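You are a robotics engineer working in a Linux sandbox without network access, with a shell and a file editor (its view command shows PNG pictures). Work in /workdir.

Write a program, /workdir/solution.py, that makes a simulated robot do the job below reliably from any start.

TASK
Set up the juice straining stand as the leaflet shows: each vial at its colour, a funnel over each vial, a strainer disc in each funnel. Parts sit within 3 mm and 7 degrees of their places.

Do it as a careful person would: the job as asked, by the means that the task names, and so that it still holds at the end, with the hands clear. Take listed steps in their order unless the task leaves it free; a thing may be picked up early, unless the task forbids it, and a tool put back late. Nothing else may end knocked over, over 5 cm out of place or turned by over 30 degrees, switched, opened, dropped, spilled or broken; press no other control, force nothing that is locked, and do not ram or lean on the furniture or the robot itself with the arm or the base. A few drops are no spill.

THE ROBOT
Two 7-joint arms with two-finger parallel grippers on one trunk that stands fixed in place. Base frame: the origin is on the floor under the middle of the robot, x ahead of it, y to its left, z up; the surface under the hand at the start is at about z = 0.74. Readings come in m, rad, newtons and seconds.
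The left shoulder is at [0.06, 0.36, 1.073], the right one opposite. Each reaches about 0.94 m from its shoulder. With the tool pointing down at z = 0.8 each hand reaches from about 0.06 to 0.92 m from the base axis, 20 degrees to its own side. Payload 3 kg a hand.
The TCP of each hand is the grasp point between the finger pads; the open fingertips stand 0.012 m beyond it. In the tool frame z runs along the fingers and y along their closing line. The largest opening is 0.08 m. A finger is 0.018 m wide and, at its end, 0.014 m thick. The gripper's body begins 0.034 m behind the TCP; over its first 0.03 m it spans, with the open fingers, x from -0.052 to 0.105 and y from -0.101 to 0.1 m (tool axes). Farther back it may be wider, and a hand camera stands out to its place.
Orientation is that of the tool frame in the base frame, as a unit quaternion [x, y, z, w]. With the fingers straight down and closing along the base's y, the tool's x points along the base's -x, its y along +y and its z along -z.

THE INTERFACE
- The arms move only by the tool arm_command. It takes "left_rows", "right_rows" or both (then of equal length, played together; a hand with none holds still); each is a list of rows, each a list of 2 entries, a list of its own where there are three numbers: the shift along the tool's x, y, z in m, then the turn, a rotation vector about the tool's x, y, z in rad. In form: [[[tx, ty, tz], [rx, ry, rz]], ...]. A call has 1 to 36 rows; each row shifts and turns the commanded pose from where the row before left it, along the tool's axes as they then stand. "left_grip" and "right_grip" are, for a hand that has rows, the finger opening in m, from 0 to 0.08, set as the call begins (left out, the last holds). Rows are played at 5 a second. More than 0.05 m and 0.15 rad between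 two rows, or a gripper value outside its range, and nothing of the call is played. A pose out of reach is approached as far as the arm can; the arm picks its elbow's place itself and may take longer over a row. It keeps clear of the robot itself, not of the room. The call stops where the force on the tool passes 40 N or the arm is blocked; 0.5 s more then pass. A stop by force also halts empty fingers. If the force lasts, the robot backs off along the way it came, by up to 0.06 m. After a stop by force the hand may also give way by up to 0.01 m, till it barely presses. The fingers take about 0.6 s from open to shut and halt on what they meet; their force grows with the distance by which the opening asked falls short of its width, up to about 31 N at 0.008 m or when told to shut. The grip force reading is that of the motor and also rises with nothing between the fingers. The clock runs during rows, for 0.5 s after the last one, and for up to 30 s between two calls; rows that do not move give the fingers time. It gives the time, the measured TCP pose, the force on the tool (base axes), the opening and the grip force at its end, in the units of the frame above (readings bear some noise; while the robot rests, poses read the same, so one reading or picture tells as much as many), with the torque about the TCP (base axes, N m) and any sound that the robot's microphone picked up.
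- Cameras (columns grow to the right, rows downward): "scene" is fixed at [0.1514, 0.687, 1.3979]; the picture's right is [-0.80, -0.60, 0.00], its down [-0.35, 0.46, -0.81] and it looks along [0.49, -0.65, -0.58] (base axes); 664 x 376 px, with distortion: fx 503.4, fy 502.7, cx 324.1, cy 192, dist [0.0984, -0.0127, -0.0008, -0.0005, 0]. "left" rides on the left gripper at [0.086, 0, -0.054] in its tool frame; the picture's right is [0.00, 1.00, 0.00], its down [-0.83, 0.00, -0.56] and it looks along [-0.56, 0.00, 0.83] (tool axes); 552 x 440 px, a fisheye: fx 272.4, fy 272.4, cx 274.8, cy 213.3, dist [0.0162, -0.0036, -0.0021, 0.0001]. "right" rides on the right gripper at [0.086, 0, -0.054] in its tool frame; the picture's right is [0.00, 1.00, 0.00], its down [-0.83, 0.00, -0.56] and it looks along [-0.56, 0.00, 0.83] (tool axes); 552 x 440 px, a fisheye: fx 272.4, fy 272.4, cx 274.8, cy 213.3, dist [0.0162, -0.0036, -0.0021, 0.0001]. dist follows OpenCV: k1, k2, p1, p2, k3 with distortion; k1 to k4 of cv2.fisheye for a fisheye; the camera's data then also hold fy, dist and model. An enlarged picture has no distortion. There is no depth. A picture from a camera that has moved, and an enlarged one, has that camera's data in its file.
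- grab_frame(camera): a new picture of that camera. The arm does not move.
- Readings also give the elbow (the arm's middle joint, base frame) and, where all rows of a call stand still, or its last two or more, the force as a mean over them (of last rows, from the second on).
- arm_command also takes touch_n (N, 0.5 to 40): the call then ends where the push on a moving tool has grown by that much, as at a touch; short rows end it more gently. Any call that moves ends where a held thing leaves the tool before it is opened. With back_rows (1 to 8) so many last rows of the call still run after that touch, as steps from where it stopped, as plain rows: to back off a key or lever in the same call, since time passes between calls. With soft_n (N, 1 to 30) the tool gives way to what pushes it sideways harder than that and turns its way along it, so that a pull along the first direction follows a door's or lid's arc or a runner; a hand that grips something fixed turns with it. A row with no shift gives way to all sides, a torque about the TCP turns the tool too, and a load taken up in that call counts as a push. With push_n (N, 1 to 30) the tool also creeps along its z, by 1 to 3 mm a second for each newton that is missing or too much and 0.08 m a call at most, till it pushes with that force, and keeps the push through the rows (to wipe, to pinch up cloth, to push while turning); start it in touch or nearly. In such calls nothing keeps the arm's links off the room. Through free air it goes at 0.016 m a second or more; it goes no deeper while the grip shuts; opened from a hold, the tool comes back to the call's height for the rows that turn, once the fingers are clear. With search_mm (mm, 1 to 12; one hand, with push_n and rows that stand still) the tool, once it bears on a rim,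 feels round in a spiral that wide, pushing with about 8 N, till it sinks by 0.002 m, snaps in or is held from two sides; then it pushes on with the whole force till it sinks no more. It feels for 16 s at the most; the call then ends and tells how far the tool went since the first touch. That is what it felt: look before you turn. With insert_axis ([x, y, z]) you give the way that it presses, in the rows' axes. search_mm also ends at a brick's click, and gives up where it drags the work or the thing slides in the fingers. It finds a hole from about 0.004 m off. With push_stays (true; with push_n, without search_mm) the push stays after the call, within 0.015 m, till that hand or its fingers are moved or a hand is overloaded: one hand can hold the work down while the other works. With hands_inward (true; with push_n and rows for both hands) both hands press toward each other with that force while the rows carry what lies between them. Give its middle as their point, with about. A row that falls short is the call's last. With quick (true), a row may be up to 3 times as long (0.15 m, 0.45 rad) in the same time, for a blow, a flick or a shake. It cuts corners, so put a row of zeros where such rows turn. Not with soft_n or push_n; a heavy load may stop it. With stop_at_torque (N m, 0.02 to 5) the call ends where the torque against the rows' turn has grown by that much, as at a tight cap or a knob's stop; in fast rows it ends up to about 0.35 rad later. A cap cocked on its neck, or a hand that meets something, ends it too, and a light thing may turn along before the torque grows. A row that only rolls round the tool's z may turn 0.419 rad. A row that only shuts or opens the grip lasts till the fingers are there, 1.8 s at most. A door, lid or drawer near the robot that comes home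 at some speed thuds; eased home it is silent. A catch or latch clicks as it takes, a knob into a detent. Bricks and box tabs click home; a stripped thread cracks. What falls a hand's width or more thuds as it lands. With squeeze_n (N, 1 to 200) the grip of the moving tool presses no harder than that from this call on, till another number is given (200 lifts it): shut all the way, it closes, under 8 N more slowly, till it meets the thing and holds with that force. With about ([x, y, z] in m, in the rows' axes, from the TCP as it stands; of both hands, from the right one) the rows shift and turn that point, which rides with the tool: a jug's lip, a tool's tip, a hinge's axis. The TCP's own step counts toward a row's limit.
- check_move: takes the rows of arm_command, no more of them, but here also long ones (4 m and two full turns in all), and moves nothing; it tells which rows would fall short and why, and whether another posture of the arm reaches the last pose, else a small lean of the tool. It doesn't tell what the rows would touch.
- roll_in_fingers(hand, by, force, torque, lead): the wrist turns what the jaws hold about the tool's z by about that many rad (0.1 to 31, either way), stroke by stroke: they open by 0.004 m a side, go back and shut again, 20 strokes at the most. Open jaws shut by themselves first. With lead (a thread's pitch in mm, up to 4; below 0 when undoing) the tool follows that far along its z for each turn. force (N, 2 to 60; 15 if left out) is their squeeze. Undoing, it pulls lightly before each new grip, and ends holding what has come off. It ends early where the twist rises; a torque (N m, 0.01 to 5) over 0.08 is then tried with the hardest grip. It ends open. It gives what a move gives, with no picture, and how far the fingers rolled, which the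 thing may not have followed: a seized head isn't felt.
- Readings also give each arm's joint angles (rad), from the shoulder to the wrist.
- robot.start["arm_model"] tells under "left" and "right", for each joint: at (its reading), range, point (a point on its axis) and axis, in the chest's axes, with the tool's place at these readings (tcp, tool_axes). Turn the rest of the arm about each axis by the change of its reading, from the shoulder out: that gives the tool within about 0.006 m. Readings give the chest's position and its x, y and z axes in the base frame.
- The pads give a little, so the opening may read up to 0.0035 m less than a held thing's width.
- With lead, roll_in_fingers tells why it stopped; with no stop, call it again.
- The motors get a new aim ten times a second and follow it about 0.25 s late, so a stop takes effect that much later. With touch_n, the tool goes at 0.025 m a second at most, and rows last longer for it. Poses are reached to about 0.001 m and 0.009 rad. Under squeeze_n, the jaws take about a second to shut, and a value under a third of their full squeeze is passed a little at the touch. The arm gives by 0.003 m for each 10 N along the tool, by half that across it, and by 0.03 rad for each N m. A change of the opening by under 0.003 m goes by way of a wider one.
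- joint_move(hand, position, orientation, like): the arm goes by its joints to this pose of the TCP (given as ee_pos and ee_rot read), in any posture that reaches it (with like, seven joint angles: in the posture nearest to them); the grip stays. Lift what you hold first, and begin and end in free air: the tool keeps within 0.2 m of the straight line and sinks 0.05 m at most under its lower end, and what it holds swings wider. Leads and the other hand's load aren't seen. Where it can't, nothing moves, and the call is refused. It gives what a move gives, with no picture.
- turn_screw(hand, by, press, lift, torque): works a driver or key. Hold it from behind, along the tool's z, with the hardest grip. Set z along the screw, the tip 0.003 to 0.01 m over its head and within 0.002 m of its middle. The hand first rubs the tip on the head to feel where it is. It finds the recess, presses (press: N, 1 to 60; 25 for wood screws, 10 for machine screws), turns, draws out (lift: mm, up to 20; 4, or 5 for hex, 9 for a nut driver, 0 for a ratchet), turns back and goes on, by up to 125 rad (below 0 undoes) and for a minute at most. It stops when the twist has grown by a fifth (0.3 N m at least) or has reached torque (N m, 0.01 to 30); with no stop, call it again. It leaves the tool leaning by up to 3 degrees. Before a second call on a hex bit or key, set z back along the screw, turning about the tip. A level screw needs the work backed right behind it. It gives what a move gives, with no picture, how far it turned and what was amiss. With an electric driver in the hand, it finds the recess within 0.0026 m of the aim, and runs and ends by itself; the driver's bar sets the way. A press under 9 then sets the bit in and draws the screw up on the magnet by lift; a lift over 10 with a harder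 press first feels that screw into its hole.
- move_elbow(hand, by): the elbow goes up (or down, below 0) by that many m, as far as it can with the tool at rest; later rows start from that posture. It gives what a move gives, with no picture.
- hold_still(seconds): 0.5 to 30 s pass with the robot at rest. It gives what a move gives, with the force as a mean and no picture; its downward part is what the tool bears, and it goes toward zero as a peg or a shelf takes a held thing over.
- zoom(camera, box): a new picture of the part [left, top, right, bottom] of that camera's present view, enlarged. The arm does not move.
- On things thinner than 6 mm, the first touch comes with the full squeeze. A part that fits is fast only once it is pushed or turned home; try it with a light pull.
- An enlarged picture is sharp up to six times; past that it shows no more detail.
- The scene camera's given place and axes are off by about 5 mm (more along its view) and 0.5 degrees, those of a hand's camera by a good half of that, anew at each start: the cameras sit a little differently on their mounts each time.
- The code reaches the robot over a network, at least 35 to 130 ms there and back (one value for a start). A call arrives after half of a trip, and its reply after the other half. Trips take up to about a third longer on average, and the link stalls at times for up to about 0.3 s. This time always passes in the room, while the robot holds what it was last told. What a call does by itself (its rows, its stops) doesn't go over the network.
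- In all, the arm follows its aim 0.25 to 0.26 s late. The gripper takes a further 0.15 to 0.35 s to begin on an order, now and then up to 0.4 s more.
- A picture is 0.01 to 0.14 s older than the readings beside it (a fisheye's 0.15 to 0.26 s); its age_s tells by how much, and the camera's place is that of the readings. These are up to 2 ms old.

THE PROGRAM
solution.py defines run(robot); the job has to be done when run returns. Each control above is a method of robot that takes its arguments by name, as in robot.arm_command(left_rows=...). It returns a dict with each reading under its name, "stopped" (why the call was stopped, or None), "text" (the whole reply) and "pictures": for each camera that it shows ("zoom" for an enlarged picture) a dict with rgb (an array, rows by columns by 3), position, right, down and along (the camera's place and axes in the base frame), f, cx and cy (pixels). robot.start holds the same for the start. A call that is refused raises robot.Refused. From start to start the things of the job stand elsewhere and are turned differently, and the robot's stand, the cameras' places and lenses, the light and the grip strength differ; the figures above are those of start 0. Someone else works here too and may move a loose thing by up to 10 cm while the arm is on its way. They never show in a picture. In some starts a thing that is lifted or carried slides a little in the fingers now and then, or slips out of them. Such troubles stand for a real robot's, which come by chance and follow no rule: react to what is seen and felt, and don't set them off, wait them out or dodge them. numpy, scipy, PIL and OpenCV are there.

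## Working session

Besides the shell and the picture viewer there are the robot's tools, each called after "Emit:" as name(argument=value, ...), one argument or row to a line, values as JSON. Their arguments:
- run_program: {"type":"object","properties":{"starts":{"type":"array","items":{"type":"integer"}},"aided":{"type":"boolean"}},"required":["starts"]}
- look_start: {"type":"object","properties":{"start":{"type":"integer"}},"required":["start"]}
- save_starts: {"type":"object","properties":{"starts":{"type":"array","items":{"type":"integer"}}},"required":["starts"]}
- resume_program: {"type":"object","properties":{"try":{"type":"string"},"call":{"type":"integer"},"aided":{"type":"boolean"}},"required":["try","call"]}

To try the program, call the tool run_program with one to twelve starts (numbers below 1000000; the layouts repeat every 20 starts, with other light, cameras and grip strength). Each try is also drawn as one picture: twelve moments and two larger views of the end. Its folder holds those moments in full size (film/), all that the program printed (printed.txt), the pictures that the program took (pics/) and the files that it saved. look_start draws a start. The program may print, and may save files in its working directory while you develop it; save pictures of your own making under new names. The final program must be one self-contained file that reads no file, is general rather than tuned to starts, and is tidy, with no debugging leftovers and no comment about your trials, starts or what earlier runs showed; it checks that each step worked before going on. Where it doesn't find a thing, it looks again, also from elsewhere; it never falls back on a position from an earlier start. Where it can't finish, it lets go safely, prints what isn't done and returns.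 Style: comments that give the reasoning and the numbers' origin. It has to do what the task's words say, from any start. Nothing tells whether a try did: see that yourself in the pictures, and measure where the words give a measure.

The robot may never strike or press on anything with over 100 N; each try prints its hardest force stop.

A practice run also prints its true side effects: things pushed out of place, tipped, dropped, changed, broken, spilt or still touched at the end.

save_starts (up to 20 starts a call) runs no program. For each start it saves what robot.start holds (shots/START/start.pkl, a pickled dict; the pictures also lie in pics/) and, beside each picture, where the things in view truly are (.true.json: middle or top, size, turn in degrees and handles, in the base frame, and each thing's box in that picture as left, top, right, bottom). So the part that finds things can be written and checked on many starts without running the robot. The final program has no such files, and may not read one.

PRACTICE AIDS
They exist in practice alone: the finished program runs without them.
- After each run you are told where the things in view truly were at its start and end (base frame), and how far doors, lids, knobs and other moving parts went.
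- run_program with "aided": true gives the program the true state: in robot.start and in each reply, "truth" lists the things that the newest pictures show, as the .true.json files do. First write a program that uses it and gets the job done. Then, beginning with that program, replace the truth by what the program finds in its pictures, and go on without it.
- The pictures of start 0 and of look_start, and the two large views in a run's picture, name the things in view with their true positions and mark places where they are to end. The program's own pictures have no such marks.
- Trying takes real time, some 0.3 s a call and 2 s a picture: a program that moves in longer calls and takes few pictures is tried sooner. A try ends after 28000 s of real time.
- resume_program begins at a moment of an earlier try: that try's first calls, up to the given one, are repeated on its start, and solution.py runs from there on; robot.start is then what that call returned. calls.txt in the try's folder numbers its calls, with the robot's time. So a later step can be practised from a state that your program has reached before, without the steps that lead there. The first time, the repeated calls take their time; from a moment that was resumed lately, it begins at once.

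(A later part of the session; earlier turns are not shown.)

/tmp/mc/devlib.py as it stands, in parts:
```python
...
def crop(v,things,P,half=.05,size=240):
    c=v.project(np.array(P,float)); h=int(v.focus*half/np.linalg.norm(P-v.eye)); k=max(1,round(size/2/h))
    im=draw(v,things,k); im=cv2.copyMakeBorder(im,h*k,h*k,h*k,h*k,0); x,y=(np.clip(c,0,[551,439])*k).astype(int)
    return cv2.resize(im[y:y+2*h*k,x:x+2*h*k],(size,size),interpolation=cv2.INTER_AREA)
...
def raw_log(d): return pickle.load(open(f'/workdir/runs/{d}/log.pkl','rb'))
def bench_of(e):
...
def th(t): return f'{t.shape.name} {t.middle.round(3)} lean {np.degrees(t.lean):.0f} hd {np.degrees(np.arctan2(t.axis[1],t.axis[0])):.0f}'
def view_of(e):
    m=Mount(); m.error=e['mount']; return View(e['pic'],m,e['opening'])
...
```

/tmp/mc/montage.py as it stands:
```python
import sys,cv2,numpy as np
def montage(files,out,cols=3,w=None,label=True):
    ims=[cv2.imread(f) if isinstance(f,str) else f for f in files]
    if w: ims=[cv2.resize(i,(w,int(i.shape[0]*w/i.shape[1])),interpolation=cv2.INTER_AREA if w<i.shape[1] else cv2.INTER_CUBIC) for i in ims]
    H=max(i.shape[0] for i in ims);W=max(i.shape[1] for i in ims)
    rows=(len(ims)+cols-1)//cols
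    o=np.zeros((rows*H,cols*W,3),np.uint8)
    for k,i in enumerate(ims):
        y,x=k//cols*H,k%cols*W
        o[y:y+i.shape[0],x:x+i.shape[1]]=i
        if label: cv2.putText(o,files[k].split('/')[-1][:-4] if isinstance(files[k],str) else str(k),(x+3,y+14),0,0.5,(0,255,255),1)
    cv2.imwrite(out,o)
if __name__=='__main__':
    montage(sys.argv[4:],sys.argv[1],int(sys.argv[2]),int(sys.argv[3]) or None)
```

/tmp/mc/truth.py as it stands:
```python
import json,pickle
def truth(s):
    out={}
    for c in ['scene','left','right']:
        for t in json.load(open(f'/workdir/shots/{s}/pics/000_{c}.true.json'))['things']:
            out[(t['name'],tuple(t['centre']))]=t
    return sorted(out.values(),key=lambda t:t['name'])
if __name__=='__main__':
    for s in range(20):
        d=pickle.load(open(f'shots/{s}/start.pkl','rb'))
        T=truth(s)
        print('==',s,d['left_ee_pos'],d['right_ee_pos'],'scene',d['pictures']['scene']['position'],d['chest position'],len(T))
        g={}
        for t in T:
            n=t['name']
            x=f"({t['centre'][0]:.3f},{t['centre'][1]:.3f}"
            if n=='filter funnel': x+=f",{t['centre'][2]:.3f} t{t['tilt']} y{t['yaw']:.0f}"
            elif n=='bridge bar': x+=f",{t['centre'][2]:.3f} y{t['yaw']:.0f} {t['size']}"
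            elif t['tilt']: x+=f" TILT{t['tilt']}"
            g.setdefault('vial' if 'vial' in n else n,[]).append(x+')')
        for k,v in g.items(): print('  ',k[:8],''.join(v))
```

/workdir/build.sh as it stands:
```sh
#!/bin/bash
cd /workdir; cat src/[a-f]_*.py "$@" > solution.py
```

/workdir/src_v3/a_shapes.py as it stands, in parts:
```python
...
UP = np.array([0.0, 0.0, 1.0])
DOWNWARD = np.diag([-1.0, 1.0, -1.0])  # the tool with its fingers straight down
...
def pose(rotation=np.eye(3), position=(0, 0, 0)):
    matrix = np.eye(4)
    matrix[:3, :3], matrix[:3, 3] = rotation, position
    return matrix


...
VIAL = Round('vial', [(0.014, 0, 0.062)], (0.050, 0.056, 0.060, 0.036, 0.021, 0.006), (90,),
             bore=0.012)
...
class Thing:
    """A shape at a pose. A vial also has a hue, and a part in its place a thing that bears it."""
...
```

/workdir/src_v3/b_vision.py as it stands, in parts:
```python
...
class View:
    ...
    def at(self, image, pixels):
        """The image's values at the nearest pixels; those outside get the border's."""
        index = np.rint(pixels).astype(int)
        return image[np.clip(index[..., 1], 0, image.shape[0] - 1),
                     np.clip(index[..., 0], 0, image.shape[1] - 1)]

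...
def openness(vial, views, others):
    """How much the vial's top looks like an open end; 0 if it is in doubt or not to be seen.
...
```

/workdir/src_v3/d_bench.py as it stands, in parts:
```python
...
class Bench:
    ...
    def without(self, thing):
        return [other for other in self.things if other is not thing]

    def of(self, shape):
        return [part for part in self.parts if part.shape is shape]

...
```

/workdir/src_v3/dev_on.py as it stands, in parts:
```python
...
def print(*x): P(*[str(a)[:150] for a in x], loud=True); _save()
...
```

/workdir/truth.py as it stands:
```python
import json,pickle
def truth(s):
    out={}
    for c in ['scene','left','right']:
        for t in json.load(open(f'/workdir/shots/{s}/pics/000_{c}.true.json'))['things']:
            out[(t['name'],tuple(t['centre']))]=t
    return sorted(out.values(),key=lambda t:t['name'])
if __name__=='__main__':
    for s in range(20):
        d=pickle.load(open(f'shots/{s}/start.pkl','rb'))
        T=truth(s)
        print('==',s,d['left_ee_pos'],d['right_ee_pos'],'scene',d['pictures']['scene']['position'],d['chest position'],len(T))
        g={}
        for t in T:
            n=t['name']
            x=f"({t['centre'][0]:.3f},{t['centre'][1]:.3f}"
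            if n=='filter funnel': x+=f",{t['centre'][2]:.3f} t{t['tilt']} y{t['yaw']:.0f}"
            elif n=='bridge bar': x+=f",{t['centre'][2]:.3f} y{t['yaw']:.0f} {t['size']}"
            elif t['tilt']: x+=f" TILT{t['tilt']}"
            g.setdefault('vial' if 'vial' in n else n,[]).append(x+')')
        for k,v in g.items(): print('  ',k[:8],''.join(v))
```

View /workdir/runs/015_start61/film.png

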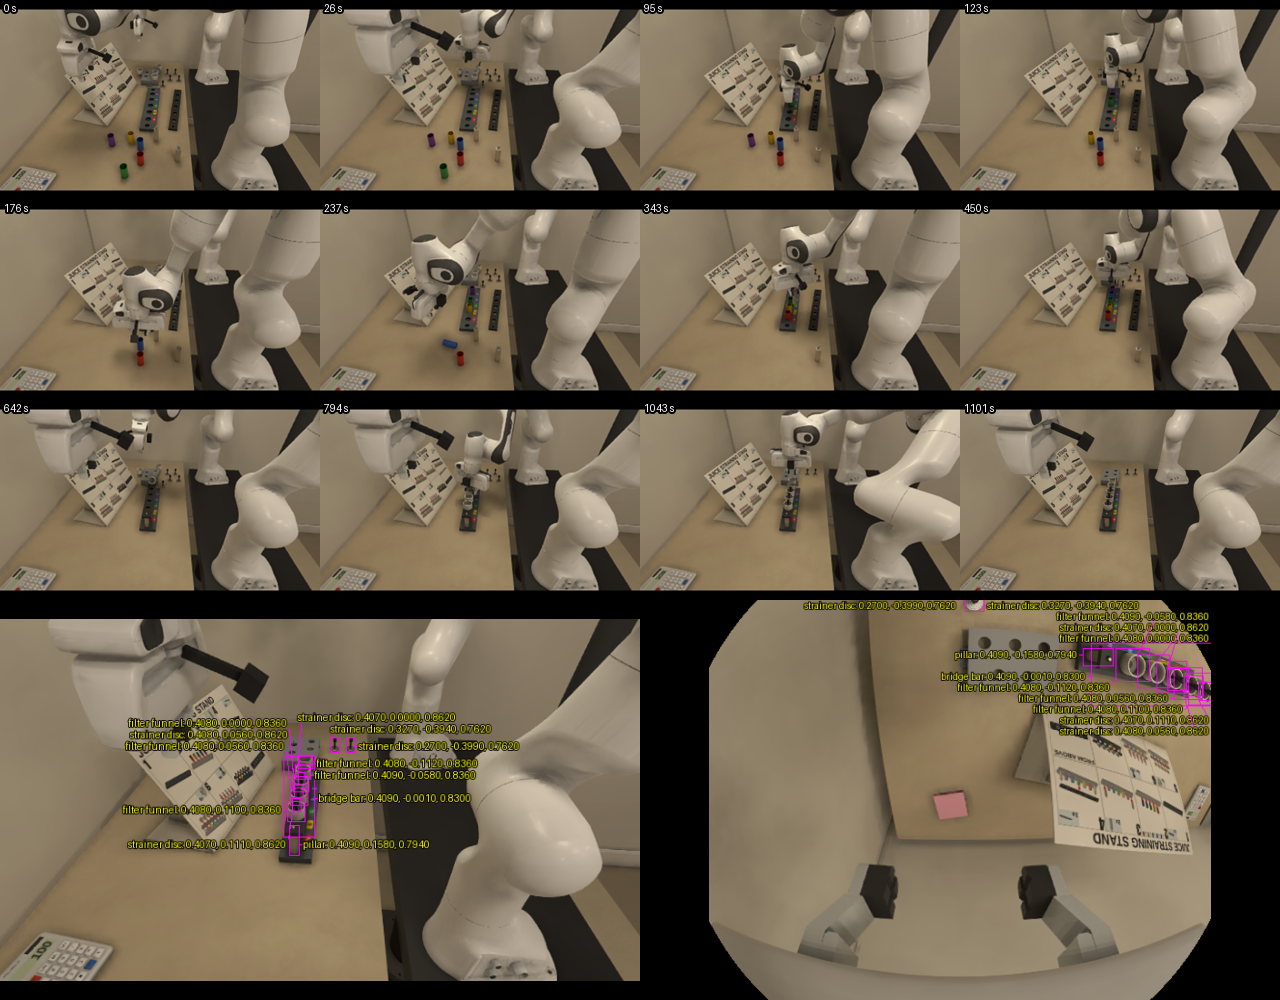

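```bash
cd /workdir; awk '$1+0>915 && /^ *[0-9]/' runs/015_start62/dbg.txt | grep -vE "refused|suspects|found;|refit (leaflet|disc|pillar|bar|funnel)" | cut -c1-175 | head -48
```

```text
 921.9 flipped vial [0.707 0.336 0.771] lean 180 hd 41
 921.9 admit vial [0.707 0.336 0.771] lean 180 hd 41 True hue 106 
 931.3 no plan for ['vial [0.707 0.336 0.771] lean 180 hd 41'] 7s
 931.3 aside? vial [0.707 0.336 0.771] lean 180 hd 41
 931.3 no plan for ['vial [0.707 0.336 0.771] lean 180 hd 41'] 0s
 931.3 no plan for ['vial [0.707 0.336 0.771] lean 180 hd 41'] 0s
 931.3 plan vial [0.707 0.336 0.771] lean 180 hd 41 left gap 12 -60/-45>-60/45 to [0.644 0.432 0.754] draw (0.0 0.0 0.0) 19s
 963.7 refit vial [0.556 0.152 0.779] lean 0 hd 56 (-1.3 -3.0 0.0) sc 0.60 sh 0.61 True [84] placed
 967.3   feel 6 (-0.2 -0.3 0.4) 8mr F [0.6, 0.0, -0.4] w 0.04 
 973.3   held view 85 sc 0.90 slip (-1.3 0.3 1.8) [-0.4  1.9  0.4] w 0.0272
 975.0   feel 4 (-0.4 -0.4 -0.2) 3mr F [-0.1, -1.0, 0.0] w 0.0272 
 981.1   feel 3 (-0.0 -0.0 8.5) 7mr F [0.7, -0.3, -0.5] w 0.0272 stopped in row 10 (left hand):
 984.4 refit vial [0.628 0.459 0.754] lean 90 hd 120 (0.0 0.0 0.0) sc 0.24 sh 1.00 False [86] 
 984.4 Taking stock: the vial did not stay in its place.
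1039.3 identify vial [0.622 0.455 0.753] lean 89 hd -60 -> vial [0.622 0.455 0.753] lean 89 hd 120 0.82 [90, 91, 92] 6s
1039.3 admit vial [0.622 0.455 0.754] lean 89 hd 120 True hue 110 
1039.3 plan vial [0.622 0.455 0.754] lean 89 hd 120 left gap 12 120/52>-120/-37 to [0.559 0.099 0.748] draw (0.0 0.0 2.0) 6s
1054.8   feel 6 (-0.4 0.5 0.1) 5mr F [-1.2, -0.3, -0.6] w 0.04 
1060.7 DROP vial at [0.616 0.396 0.888]
1063.2 Taking stock: the fingers do not hold the vial.
1117.3 identify vial [0.607 0.323 0.754] lean 90 hd -86 -> vial [0.608 0.323 0.754] lean 89 hd -86 0.80 [97, 98, 99] 6s
1117.3 admit vial [0.608 0.323 0.754] lean 89 hd -86 True hue 110 
1117.3 no plan for ['vial [0.608 0.323 0.754] lean 89 hd -86'] 0s
1117.3 aside? vial [0.608 0.323 0.754] lean 89 hd -86
1117.3 no plan for ['vial [0.608 0.323 0.754] lean 89 hd -86'] 1s
1117.3 no plan for ['vial [0.608 0.323 0.754] lean 89 hd -86'] 1s
1117.3 plan vial [0.608 0.323 0.754] lean 89 hd -86 left gap 12 -86/-0>60/1 to [0.613 0.402 0.754] draw (0.0 0.0 2.0) 17s
1153.8   feel 6 (-0.4 0.5 0.4) 9mr F [0.0, -0.1, 0.5] w 0.0399 
1161.8   held view 101 sc 0.73 slip (0.3 0.6 -0.0) [-0.  -0.7  0.3] w 0.0267
1164.0   feel 4 (0.3 -0.2 0.2) 1mr F [0.1, 0.6, 0.6] w 0.0267 
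1169.8   feel 3 (-1.1 0.0 10.8) 1mr F [0.2, 0.2, -0.2] w 0.0267 stopped in row 9 (left hand): 
1172.7 refit vial [0.629 0.429 0.754] lean 90 hd 60 (0.0 0.0 0.0) sc 0.16 sh 1.00 False [102] 
1172.7 Stopped: the vial did not stay in its place.
1179.9 Not done: 1 x vial.
1179.9 Not done: 2 x pillar.
1179.9 Not done: 1 x bar.
1179.9 Not done: 5 x funnel.
1179.9 Not done: 5 x disc.
1179.9 end real 2502
```

```bash
cd /workdir; awk '$1+0>225 && $1+0<425 && /^ *[0-9]/' runs/015_start64/dbg.txt | grep -vE "suspects|found;|refit (leaflet|disc|pillar|bar|funnel)" | cut -c1-175 | head -40;  awk '$1+0>600 && $1+0<720 && /^ *[0-9]/' runs/015_start64/dbg.txt | grep -vE "suspects|found;|refit (leaflet|disc|pillar|bar|funnel)" | cut -c1-175 | head -14
```

```text
 227.3 identify vial [0.669 0.11  0.755] lean 91 hd -89 -> vial [0.669 0.11  0.754] lean 89 hd -89 0.83 [23, 24, 25] 33s
 227.3 admit vial [0.669 0.11  0.754] lean 89 hd -89 True hue -64 
 227.3 no plan for ['vial [0.669 0.11  0.754] lean 89 hd -89'] 1s
 227.3 aside? vial [0.669 0.11  0.754] lean 89 hd -89
 227.3 aside vial [0.669 0.11  0.754] lean 89 hd -89 -> vial [0.669 0.11  0.754] lean 89 hd -89 False
 227.3 plan vial [0.749 0.204 0.771] lean 0 hd -144 left gap 12 -45/-0>-45/0 to [0.61  0.105 0.748] draw (0.0 0.0 0.0) 13s
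 248.1   feel 6 (-0.0 -0.1 -0.4) 9mr F [0.3, 0.5, 0.4] w 0.0402 
 252.9   held view 27 sc 0.78 slip (1.1 0.2 12.4) [-0.2 -0.3  0. ] w 0.0271
 254.8   feel 4 (0.9 0.4 -0.3) 7mr F [0.1, -0.5, -0.6] w 0.0271 
 262.0   feel 3 (-0.7 0.2 4.3) 7mr F [-0.3, 1.3, -0.2] w 0.0271 stopped in row 15 (left hand):
 266.1   centre sc 0.71 sh 0.67 part-seat (-0.4 -0.2 0.0) in base (-0.4 55.8 -13.0) moved (0.6 0.8 1.0) base [0.6101 0.0495 0.761 ]
 269.4 placed vial (-0.1 0.3 0.0) view 29
 269.4 no plan for ['vial [0.67  0.11  0.754] lean 90 hd -89'] 1s
 269.4 aside? vial [0.67  0.11  0.754] lean 90 hd -89
 269.4 aside vial [0.67  0.11  0.754] lean 90 hd -89 -> vial [0.67  0.11  0.754] lean 90 hd -89 False
 269.4 plan vial [0.611 0.299 0.771] lean 0 hd -96 left gap 12 -30/0>-45/0 to [ 0.61  -0.007  0.748] draw (0.0 0.0 0.0) 4s
 278.9   feel 6 (-0.2 0.4 1.3) 4mr F [-0.7, 0.1, -0.1] w 0.0402 
 285.9   held view 31 sc 0.77 slip (0.5 0.2 -0.0) [ 0.2 -0.4 -0. ] w 0.0277
 288.4   feel 4 (-0.3 -0.6 0.2) 7mr F [1.0, -1.2, 0.4] w 0.0277 
 295.4   feel 3 (0.2 -0.3 4.3) 3mr F [0.8, -0.1, -0.6] w 0.0277 stopped in row 13 (left hand):
 299.5   centre sc 0.71 sh 0.70 part-seat (0.2 -0.6 0.0) in base (0.2 -56.6 -13.0) moved (-0.1 -0.1 1.0) base [0.6102 0.0495 0.761 ]
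 302.6 placed vial (-0.4 -0.1 0.0) view 33
 302.6 no plan for ['vial [0.67  0.11  0.754] lean 90 hd -89'] 1s
 302.6 aside? vial [0.67  0.11  0.754] lean 90 hd -89
 302.6 aside vial [0.67  0.11  0.754] lean 90 hd -89 -> vial [0.67  0.11  0.754] lean 90 hd -89 False
 302.6 plan vial [0.541 0.351 0.771] lean 0 hd 34 left gap 11 -60/-0>-60/-0 to [0.61  0.161 0.748] draw (0.0 0.0 0.0) 3s
 313.6   feel 6 (-0.6 -0.3 -0.1) 3mr F [-0.1, 0.4, -0.3] w 0.0397 
 320.0   held view 35 sc 0.76 slip (1.3 0.2 -0.5) [-0.1 -0.6 -0. ] w 0.0271
 322.7   feel 4 (0.1 0.4 -0.4) 8mr F [0.5, 0.4, -0.5] w 0.0271 
 329.7   feel 3 (-0.3 -0.4 4.8) 2mr F [0.2, -0.4, -0.1] w 0.0271 stopped in row 14 (left hand):
 333.8   centre sc 0.65 sh 0.64 part-seat (0.4 -1.4 0.0) in base (0.4 110.6 -13.0) moved (-0.5 1.3 0.3) base [0.6101 0.0492 0.7611]
 336.8 refit vial [0.61  0.162 0.779] lean 0 hd 29 (-1.1 1.7 0.0) sc 0.76 sh 0.77 True [37] placed
 336.8 placed vial (-0.7 0.4 0.0) view 37
 336.8 no plan for ['vial [0.67  0.11  0.754] lean 90 hd -89'] 1s
 336.8 aside? vial [0.67  0.11  0.754] lean 90 hd -89
 336.8 aside vial [0.67  0.11  0.754] lean 90 hd -89 -> vial [0.67  0.11  0.754] lean 90 hd -89 False
 336.8 push? vial [0.67  0.11  0.754] lean 90 hd -89
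 336.8   push start left [0.672 0.167 0.758] 1/22
 371.6 refit vial [0.67  0.11  0.754] lean 90 hd -89 (0.0 0.0 0.0) sc 0.24 sh 1.00 False [38] 
 371.6 Taking stock: a vial is not where it was.
 602.1 identify vial [0.718 0.29  0.753] lean 90 hd -143 -> vial [0.718 0.29  0.754] lean 90 hd -142 0.82 [56, 57, 58] 11s
 602.1 admit vial [0.718 0.29  0.754] lean 90 hd -142 True hue -64 
 602.1 no plan for ['vial [0.718 0.29  0.754] lean 90 hd -142'] 1s
 602.1 aside? vial [0.718 0.29  0.754] lean 90 hd -142
 602.1 no plan for ['vial [0.718 0.29  0.754] lean 90 hd -142'] 1s
 602.1 no plan for ['vial [0.718 0.29  0.754] lean 90 hd -142'] 1s
 602.1 plan vial [0.718 0.29  0.754] lean 90 hd -142 left gap 12 -142/-0>-150/0 to [0.777 0.335 0.754] draw (0.0 0.0 2.0) 17s
 641.2   feel 6 (-0.1 0.7 1.1) 2mr F [0.0, 0.0, 0.6] w 0.04 
 645.9   held view 60 sc 0.76 slip (-1.2 0.2 -0.5) [ 0.   1.5 -0.6] w 0.0268
 648.0   feel 4 (-0.3 0.5 0.1) 4mr F [-0.2, -0.2, 0.9] w 0.0268 
 653.8   feel 3 (-0.3 0.1 10.5) 8mr F [0.2, -0.3, -0.2] w 0.0268 stopped in row 7 (left hand): 
 657.1 refit vial [0.75  0.319 0.754] lean 90 hd -150 (0.0 0.0 0.0) sc 0.20 sh 1.00 False [61] 
 657.1 Taking stock: the vial did not stay in its place.
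 684.1 refit base [0.61  0.049 0.761] lean 0 hd 56 (2.2 -0.1 0.0) sc 0.86 sh 0.60 True [62, 63, 64] 
```

```bash
cd /workdir; grep -E "STOP|found no way|DROP" runs/015_start65/dbg.txt | cut -c1-330; awk '$1+0>1330 && $1+0<1470 && /^ *[0-9]/' runs/015_start65/dbg.txt | grep -vE "suspects|found;|refit (leaflet|disc|pillar)" | cut -c1-175 | head -40
```

```text
  88.6   STOP left [0.621 0.301 0.88 ] stopped in row 12 (left hand): the held thing left the tool; the commanded pose is now the measured one [ 0.204  0.333 -0.099  2.168  0.063  0.648  0.058] [0.2384, 0.3327, 1.345] F [-0.8, -0.5, -0.3]
 182.6 DROP vial at [0.57  0.161 0.786]
 291.3 DROP vial at [0.558 0.161 0.782]
 400.2 DROP vial at [0.532 0.156 0.798]
 410.0 Taking stock: it found no way there; nothing moved.
 590.5   STOP left [0.499 0.355 0.895] stopped in row 8 (left hand): the held thing left the tool; the commanded pose is now the measured one [-0.34   0.002  0.351  2.599 -0.002  0.545 -2.871] [0.1408, 0.3601, 1.3862] F [1.1, -0.5, -0.2]
 907.3   STOP left [0.459 0.304 0.91 ] stopped in row 7 (left hand): the held thing left the tool; the commanded pose is now the measured one [-0.017 -0.136  0.161  2.709  0.047  0.569 -0.948] [0.0998, 0.3467, 1.3975] F [0.0, -0.1, -0.2]
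1625.8   STOP right [ 0.499 -0.047  0.93 ] stopped in row 16 (right hand): the held thing left the tool; the commanded pose is now the measured one [ 0.237  0.183  0.384  2.248 -0.108  0.731 -0.347] [0.1818, -0.2995, 1.37] F [-0.3, 0.8, -0.3]
2071.7   STOP right [ 0.418 -0.003  0.912] stopped in row 8 (right hand): the held thing left the tool; the commanded pose is now the measured one [ 0.925  0.091 -0.178  2.482  1.449  0.497  1.014] [0.1403, -0.2791, 1.3774] F [0.1, -1.4, 0.1]
1330.3   feel 3 (-0.0 -0.8 7.3) 5mr F [0.3, 1.3, 0.3] w 0.0417 stopped in row 21 (right hand)
1331.7   feel 6 (0.2 -0.7 7.3) 6mr F [-0.2, 0.3, -0.5] w 0.0417 stopped in row 4 (right hand):
1348.8   spiral 
1351.0   held view 115 sc 0.72 slip (-0.1 -0.0 0.1) [-0.  0.  0.] w 0.0417
1353.4   feel 4 (-1.1 0.2 0.4) 3mr F [0.1, 0.2, -0.3] w 0.0417 
1361.9   feel 3 (0.7 0.5 6.7) 3mr F [0.1, -0.7, 0.3] w 0.0417 stopped in row 22 (right hand)
1363.3   feel 6 (0.4 0.4 6.7) 3mr F [0.0, 0.4, 0.7] w 0.0417 stopped in row 4 (right hand):
1380.5   spiral 
1382.6 Taking stock: the funnel does not go into its place.
1391.4   held view 116 sc 0.71 slip (-0.1 0.1 0.1) [-0.  -0.1 -0. ] w 0.0417
1393.9   feel 4 (-0.1 0.2 -0.2) 3mr F [0.5, -0.1, 0.4] w 0.0417 
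1399.1   feel 3 (0.3 0.3 5.1) 4mr F [-0.1, 0.5, 0.5] w 0.0417 stopped in row 23 (right hand)
1402.3 placed funnel (0.8 0.0 0.0) view 117
1425.5 plan funnel [ 0.56  -0.326  0.778] lean 0 hd -4 right gap 12 90/-0>90/0 to [0.559 0.05  0.808] draw (0.0 0.0 0.0) 9s
1433.6   feel 6 (-0.2 1.5 0.5) 2mr F [0.1, 0.7, 0.0] w 0.0538 
1441.1   held view 122 sc 0.72 slip (-0.1 0.3 -0.4) [-0.1 -0.8 -0. ] w 0.0416
1443.7   feel 4 (0.4 -0.7 1.2) 4mr F [-0.2, -0.3, -0.2] w 0.0416 
1452.2   feel 3 (-0.5 0.2 5.9) 5mr F [-0.3, 0.1, 0.1] w 0.0416 stopped in row 22 (right hand)
1452.2 refit funnel [0.558 0.053 0.836] lean 0 hd 90 (-0.1 2.0 -0.0) sc 0.49 sh 0.89 True [123] placed
1456.2   centre sc 0.49 sh 0.89 part-seat (-0.1 2.0 -0.0) in base (-0.8 2.8 47.0) moved (0.4 -2.5 0.5) base [0.5587 0.0498 0.761 ]
1459.4 placed funnel (0.5 0.5 0.0) view 124
1463.5 plan funnel [ 0.559 -0.214  0.778] lean 0 hd -18 right gap 12 90/-0>90/0 to [ 0.559 -0.007  0.808] draw (0.0 0.0 0.0) 7s
```

```bash
cd /workdir; awk '$1+0>1740 && $1+0<1900 && /^ *[0-9]/' runs/015_start65/dbg.txt | grep -vE "suspects|found;|refit (leaflet|pillar)" | cut -c1-175 | head -36; awk '$1+0>2260 && $1+0<2310 && /^ *[0-9]/' runs/015_start65/dbg.txt | cut -c1-175 | head -20
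```

```text
1741.1   feel 3 (1.1 0.4 10.7) 8mr F [0.3, 0.0, -0.4] w 0.0117 stopped in row 8 (right hand):
1744.3 placed disc (0.2 -2.3 -0.1) view 150
1744.3 aside disc [ 0.403 -0.162  0.752] lean 105 hd -143 -> disc [ 0.42  -0.101  0.752] lean 104 hd 177 True
1747.9 plan disc [ 0.42  -0.101  0.752] lean 104 hd 177 right gap 12 177/38>135/-66 to [0.56  0.049 0.84 ] draw (0.0 0.0 2.0) 6s
1762.2   feel 6 (0.3 0.5 -0.7) 4mr F [-1.4, -0.6, 4.2] w 0.025 
1771.9   held view 152 sc 0.72 slip (-1.0 0.2 2.2) [ 0.   1.1 -0. ] w 0.0113
1771.9 refit funnel [0.56  0.049 0.836] lean 0 hd 90 (0.0 0.0 0.0) sc 0.25 sh 0.77 False [152] placed
1771.9 Taking stock: the funnel is not where it was.
1781.8   held view 153 sc 0.67 slip (0.4 0.1 -0.4) [ 0.1 -0.2 -0.2] w 0.0113
1784.2   feel 4 (0.3 0.6 -0.4) 3mr F [0.4, 0.1, 0.3] w 0.0113 
1790.5   feel 3 (0.8 -0.1 7.4) 1mr F [0.1, 0.4, 0.5] w 0.0113 stopped in row 11 (right hand)
1793.5 placed disc (-2.4 0.2 0.7) view 154
1815.7 no plan for ['disc [0.417 0.08  0.752] lean 106 hd 88'] 1s
1815.7 aside? disc [0.417 0.08  0.752] lean 106 hd 88
1815.7 no plan for ['disc [0.417 0.08  0.752] lean 106 hd 88'] 0s
1815.7 no plan for ['disc [0.417 0.08  0.752] lean 106 hd 88'] 0s
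1815.7 plan disc [0.417 0.08  0.752] lean 106 hd 88 right gap 8 88/-0>150/-2 to [0.438 0.099 0.757] draw (0.0 0.0 2.0) 19s
1852.7   feel 6 (1.5 1.1 -0.7) 5mr F [-0.2, -0.5, -0.2] w 0.0253 
1858.7   held view 159 sc 0.84 slip (-0.2 0.2 -1.4) [ 0.1 -2.2  0.5] w 0.0114
1860.9   feel 4 (-0.0 -0.0 -0.7) 7mr F [-1.0, -0.3, 0.0] w 0.0114 
1866.8   feel 3 (1.0 -0.5 10.1) 7mr F [0.9, -0.3, 0.3] w 0.0114 stopped in row 9 (right hand):
1869.8 placed disc (-0.3 -1.9 0.3) view 160
1869.8 aside disc [0.417 0.08  0.752] lean 106 hd 88 -> disc [0.419 0.108 0.752] lean 105 hd 149 True
1874.8 plan disc [0.419 0.108 0.752] lean 105 hd 149 right gap 12 149/38>135/-67 to [0.559 0.049 0.84 ] draw (0.0 0.0 2.0) 6s
1884.0   feel 6 (0.8 -0.2 -0.4) 5mr F [0.3, -0.2, -0.1] w 0.0248 
1892.7   held view 162 sc 0.70 slip (-1.1 0.3 1.7) [ 0.1  0.4 -0.1] w 0.0114
1892.7 refit funnel [0.559 0.049 0.836] lean 0 hd 88 (0.0 0.0 0.0) sc 0.23 sh 0.77 False [162] placed
1892.7 Taking stock: the funnel is not where it was.
2260.5   spiral 
2262.6   held view 194 sc 0.71 slip (-0.9 0.0 -0.2) [-0.1  0.4  0.2] w 0.0113
2262.6 refit funnel [0.559 0.048 0.836] lean 0 hd 87 (0.0 0.0 0.0) sc 0.24 sh 0.76 False [194] placed
2262.6 Taking stock: the funnel is not where it was.
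2272.6   held view 195 sc 0.65 slip (0.8 -0.1 -0.1) [ 0.1 -2.3 -0.1] w 0.0113
2274.5   feel 4 (-0.6 0.2 -0.5) 4mr F [-0.9, -0.6, 0.2] w 0.0113 
2281.0   feel 3 (-0.2 0.7 7.7) 4mr F [0.1, -0.3, 0.0] w 0.0113 stopped in row 12 (right hand)
2283.7 refit disc [0.419 0.081 0.752] lean 104 hd 90 (0.0 0.0 0.0) sc 0.31 sh 1.00 False [196] 
2283.7 Taking stock: the disc did not stay in its place.
2308.4 suspects (True,) 13s views [197, 198, 199] 
```

```bash
cd /workdir; awk '$1+0>850 && $1+0<1010 && /^ *[0-9]/' runs/015_start65/dbg.txt | grep -E "plan|admit|flip|placed v|Tak|held" | cut -c1-175 | head -36; grep -E "placed vial" runs/015_start65/dbg.txt | tr '\n' ';'; grep -E "force stop|over 40|passes" runs/015_start65/dbg.txt runs/015_start65/printed.txt | head -3; grep -n -i "force" runs/015_start65/calls.txt | grep -vi touch | head -5
```

```text
 851.5 placed vial (0.9 -0.7 0.1) view 74
 851.5 plan vial [0.56  0.407 0.754] lean 90 hd 30 left gap 12 30/52>120/-38 to [0.558 0.047 0.748] draw (0.0 0.0 2.0) 4s
 874.6   held view 76 sc 0.91 slip (-1.1 0.1 0.7) [-0.3  1.4  0.3] w 0.027
 892.0 placed vial (0.8 -1.4 0.0) view 78
 895.0 plan pillar [0.459 0.304 0.786] lean 0 hd 46 left gap 12 -60/-0>-60/-0 to [ 0.559 -0.11   0.748] draw (0.0 0.0 0.0) 5s
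 907.3   STOP left [0.459 0.304 0.91 ] stopped in row 7 (left hand): the held thing left the tool; the commanded pose is now the measured one [-0.017 -0.136  0.161  2.709  0.0
 907.3 Taking stock: the left hand did not arrive: stopped in row 7 (left hand): the held thing left the tool; the commanded pose is now the measured one.
 932.0 admit pillar [0.458 0.302 0.786] lean 0 hd -131 True  
 932.0 plan pillar [0.458 0.302 0.786] lean 0 hd -131 left gap 12 90/-0>105/0 to [ 0.559 -0.109  0.748] draw (0.0 0.0 0.0) 5s
 958.2   held view 84 sc 0.75 slip (0.1 0.1 -0.6) [-0.1 -0.5 -0. ] w 0.0214
 974.4 plan pillar [0.389 0.342 0.786] lean 0 hd 30 left gap 12 45/10>60/10 to [0.56  0.207 0.748] draw (0.0 0.0 0.0) 3s
 994.6   held view 88 sc 0.72 slip (-1.0 0.1 -0.5) [0.5 0.  0. ] w 0.0212
 475.3 placed vial (-0.4 -0.5 0.0) view 42; 514.1 placed vial (0.8 0.0 0.0) view 46; 545.1 placed vial (-0.5 0.0 0.0) view 50; 577.3 placed vial (0.6 -0.5 0.0) view 54; 698.5 placed vial (-0.2 -0.4 -0.5) view 64; 851.5 placed vial (0.9 -0.7 0.1) view 74; 892.0 placed vial (0.8 -1.4 0.0) view 78;
```

```bash
cd /workdir; ./build.sh; export OMP_NUM_THREADS=1 OPENBLAS_NUM_THREADS=1; cat > t36.py <<'EOF'
from devlib import *
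L=raw_log('015_start65'); ims=[]
for i,P in ((59,(.518,.308,.754)),(60,(.518,.308,.754)),(61,(.518,.308,.754)),(69,(.537,.052,.775)),(70,(.537,.052,.775)),(71,(.537,.052,.775)),(74,(.56,.407,.754)),(75,(.56,.407,.754)),(77,(.559,.05,.8)),(78,(.559,.05,.8))):
    ims.append(crop(view_of(L[i]),[],np.array(P),.05,250)[...,::-1])
montage(ims,'view/a.png',5,250)
for i,J in ((62,(59,60,61)),(72,(69,70,71)),(75,(74,)),(75,(75,)),(79,(78,)),(79,(77,))):
    B=bench_of(L[i]); g=[p for p in B.of(VIAL) if abs(np.degrees(p.hue)-108)<20][0]; fl=Thing(VIAL,g.at@pose(DOWNWARD,.062*UP))
    print(J,th(g),[(round(float(openness(g,[view_of(L[j])],B.without(g))),2),round(float(openness(fl,[view_of(L[j])],B.without(g))),2)) for j in J])
EOF
python t36.py
```

```text
(59, 60, 61) vial [0.518 0.308 0.755] lean 89 hd -70 [(0.0, -1.14), (0.41, 0.0), (0.0, 0.0)]
(69, 70, 71) vial [0.537 0.052 0.775] lean 90 hd -18 [(-0.15, 0.0), (0.0, -0.35), (0.0, 0.0)]
(74,) vial [0.56  0.407 0.754] lean 90 hd 30 [(0.0, 0.0)]
(75,) vial [0.56  0.407 0.754] lean 90 hd 30 [(0.0, 0.0)]
(78,) vial [0.56  0.047 0.779] lean 0 hd 94 [(0.0, 0.0)]
(77,) vial [0.56  0.047 0.779] lean 0 hd 94 [(0.0, 0.0)]
```

View /workdir/view/a.png

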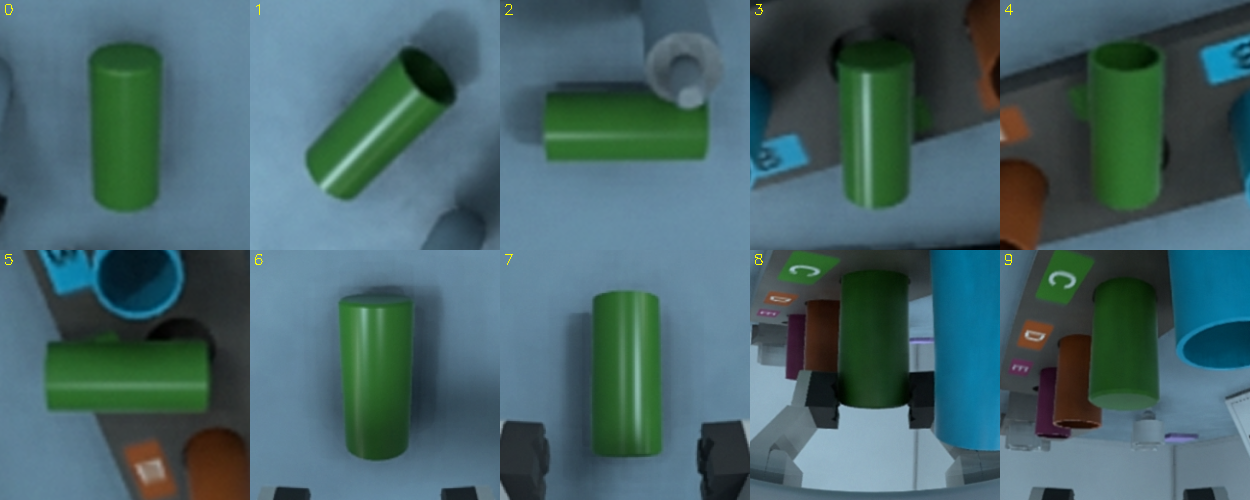

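```bash
cd /workdir; ls; wc -l src/*.py; cat build.sh; cat ed.py
```

```text
benches
build.sh
cases.py
devlib.py
e1.py
e2.py
e3.py
e4.py
e5.py
ed.py
g1.py
g2.py
g3.py
geo.py
mc.py
montage.py
mv.py
pics
runs
shots
solution.py
src
src_v1
src_v2
src_v3
start0
t1.py
t10.py
t11.py
t12.py
t13.py
t14.py
t15.py
t16.py
t17.py
t18.py
t19.py
t2.py
t20.py
t21.py
t22.py
t23.py
t24.py
t24b.py
t25.py
t26.py
t27.py
t28.py
t29.py
t3.py
t30.py
t31.py
t32.py
t33.py
t34.py
t35.py
t36.py
t4.py
t5.py
t6.py
t7.py
t8.py
t9.py
truth.py
view
x5.pkl
   341 src/a_shapes.py
   480 src/b_vision.py
   170 src/c_motion.py
   317 src/d_bench.py
    14 src/dev_drop.py
     1 src/dev_off.py
   101 src/dev_on.py
    27 src/dev_survey.py
   388 src/e_plan.py
    54 src/explib.py
   467 src/f_job.py
  2360 total
#!/bin/bash
cd /workdir; cat src/[a-f]_*.py "$@" > solution.py
def sub(f,a,b,n=1):
    s=open(f).read(); assert s.count(a)>=1,(f,a); assert n==0 or s.count(a)==n,(f,a,s.count(a)); open(f,'w').write(s.replace(a,b))
def span(f,a,b,new):
    s=open(f).read(); i=s.index(a); j=s.index(b,i) if b else len(s); open(f,'w').write(s[:i]+new+s[j:])
A,B,C,D,E,F=[f'/workdir/src/{x}.py' for x in 'a_shapes b_vision c_motion d_bench e_plan f_job'.split()]
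```

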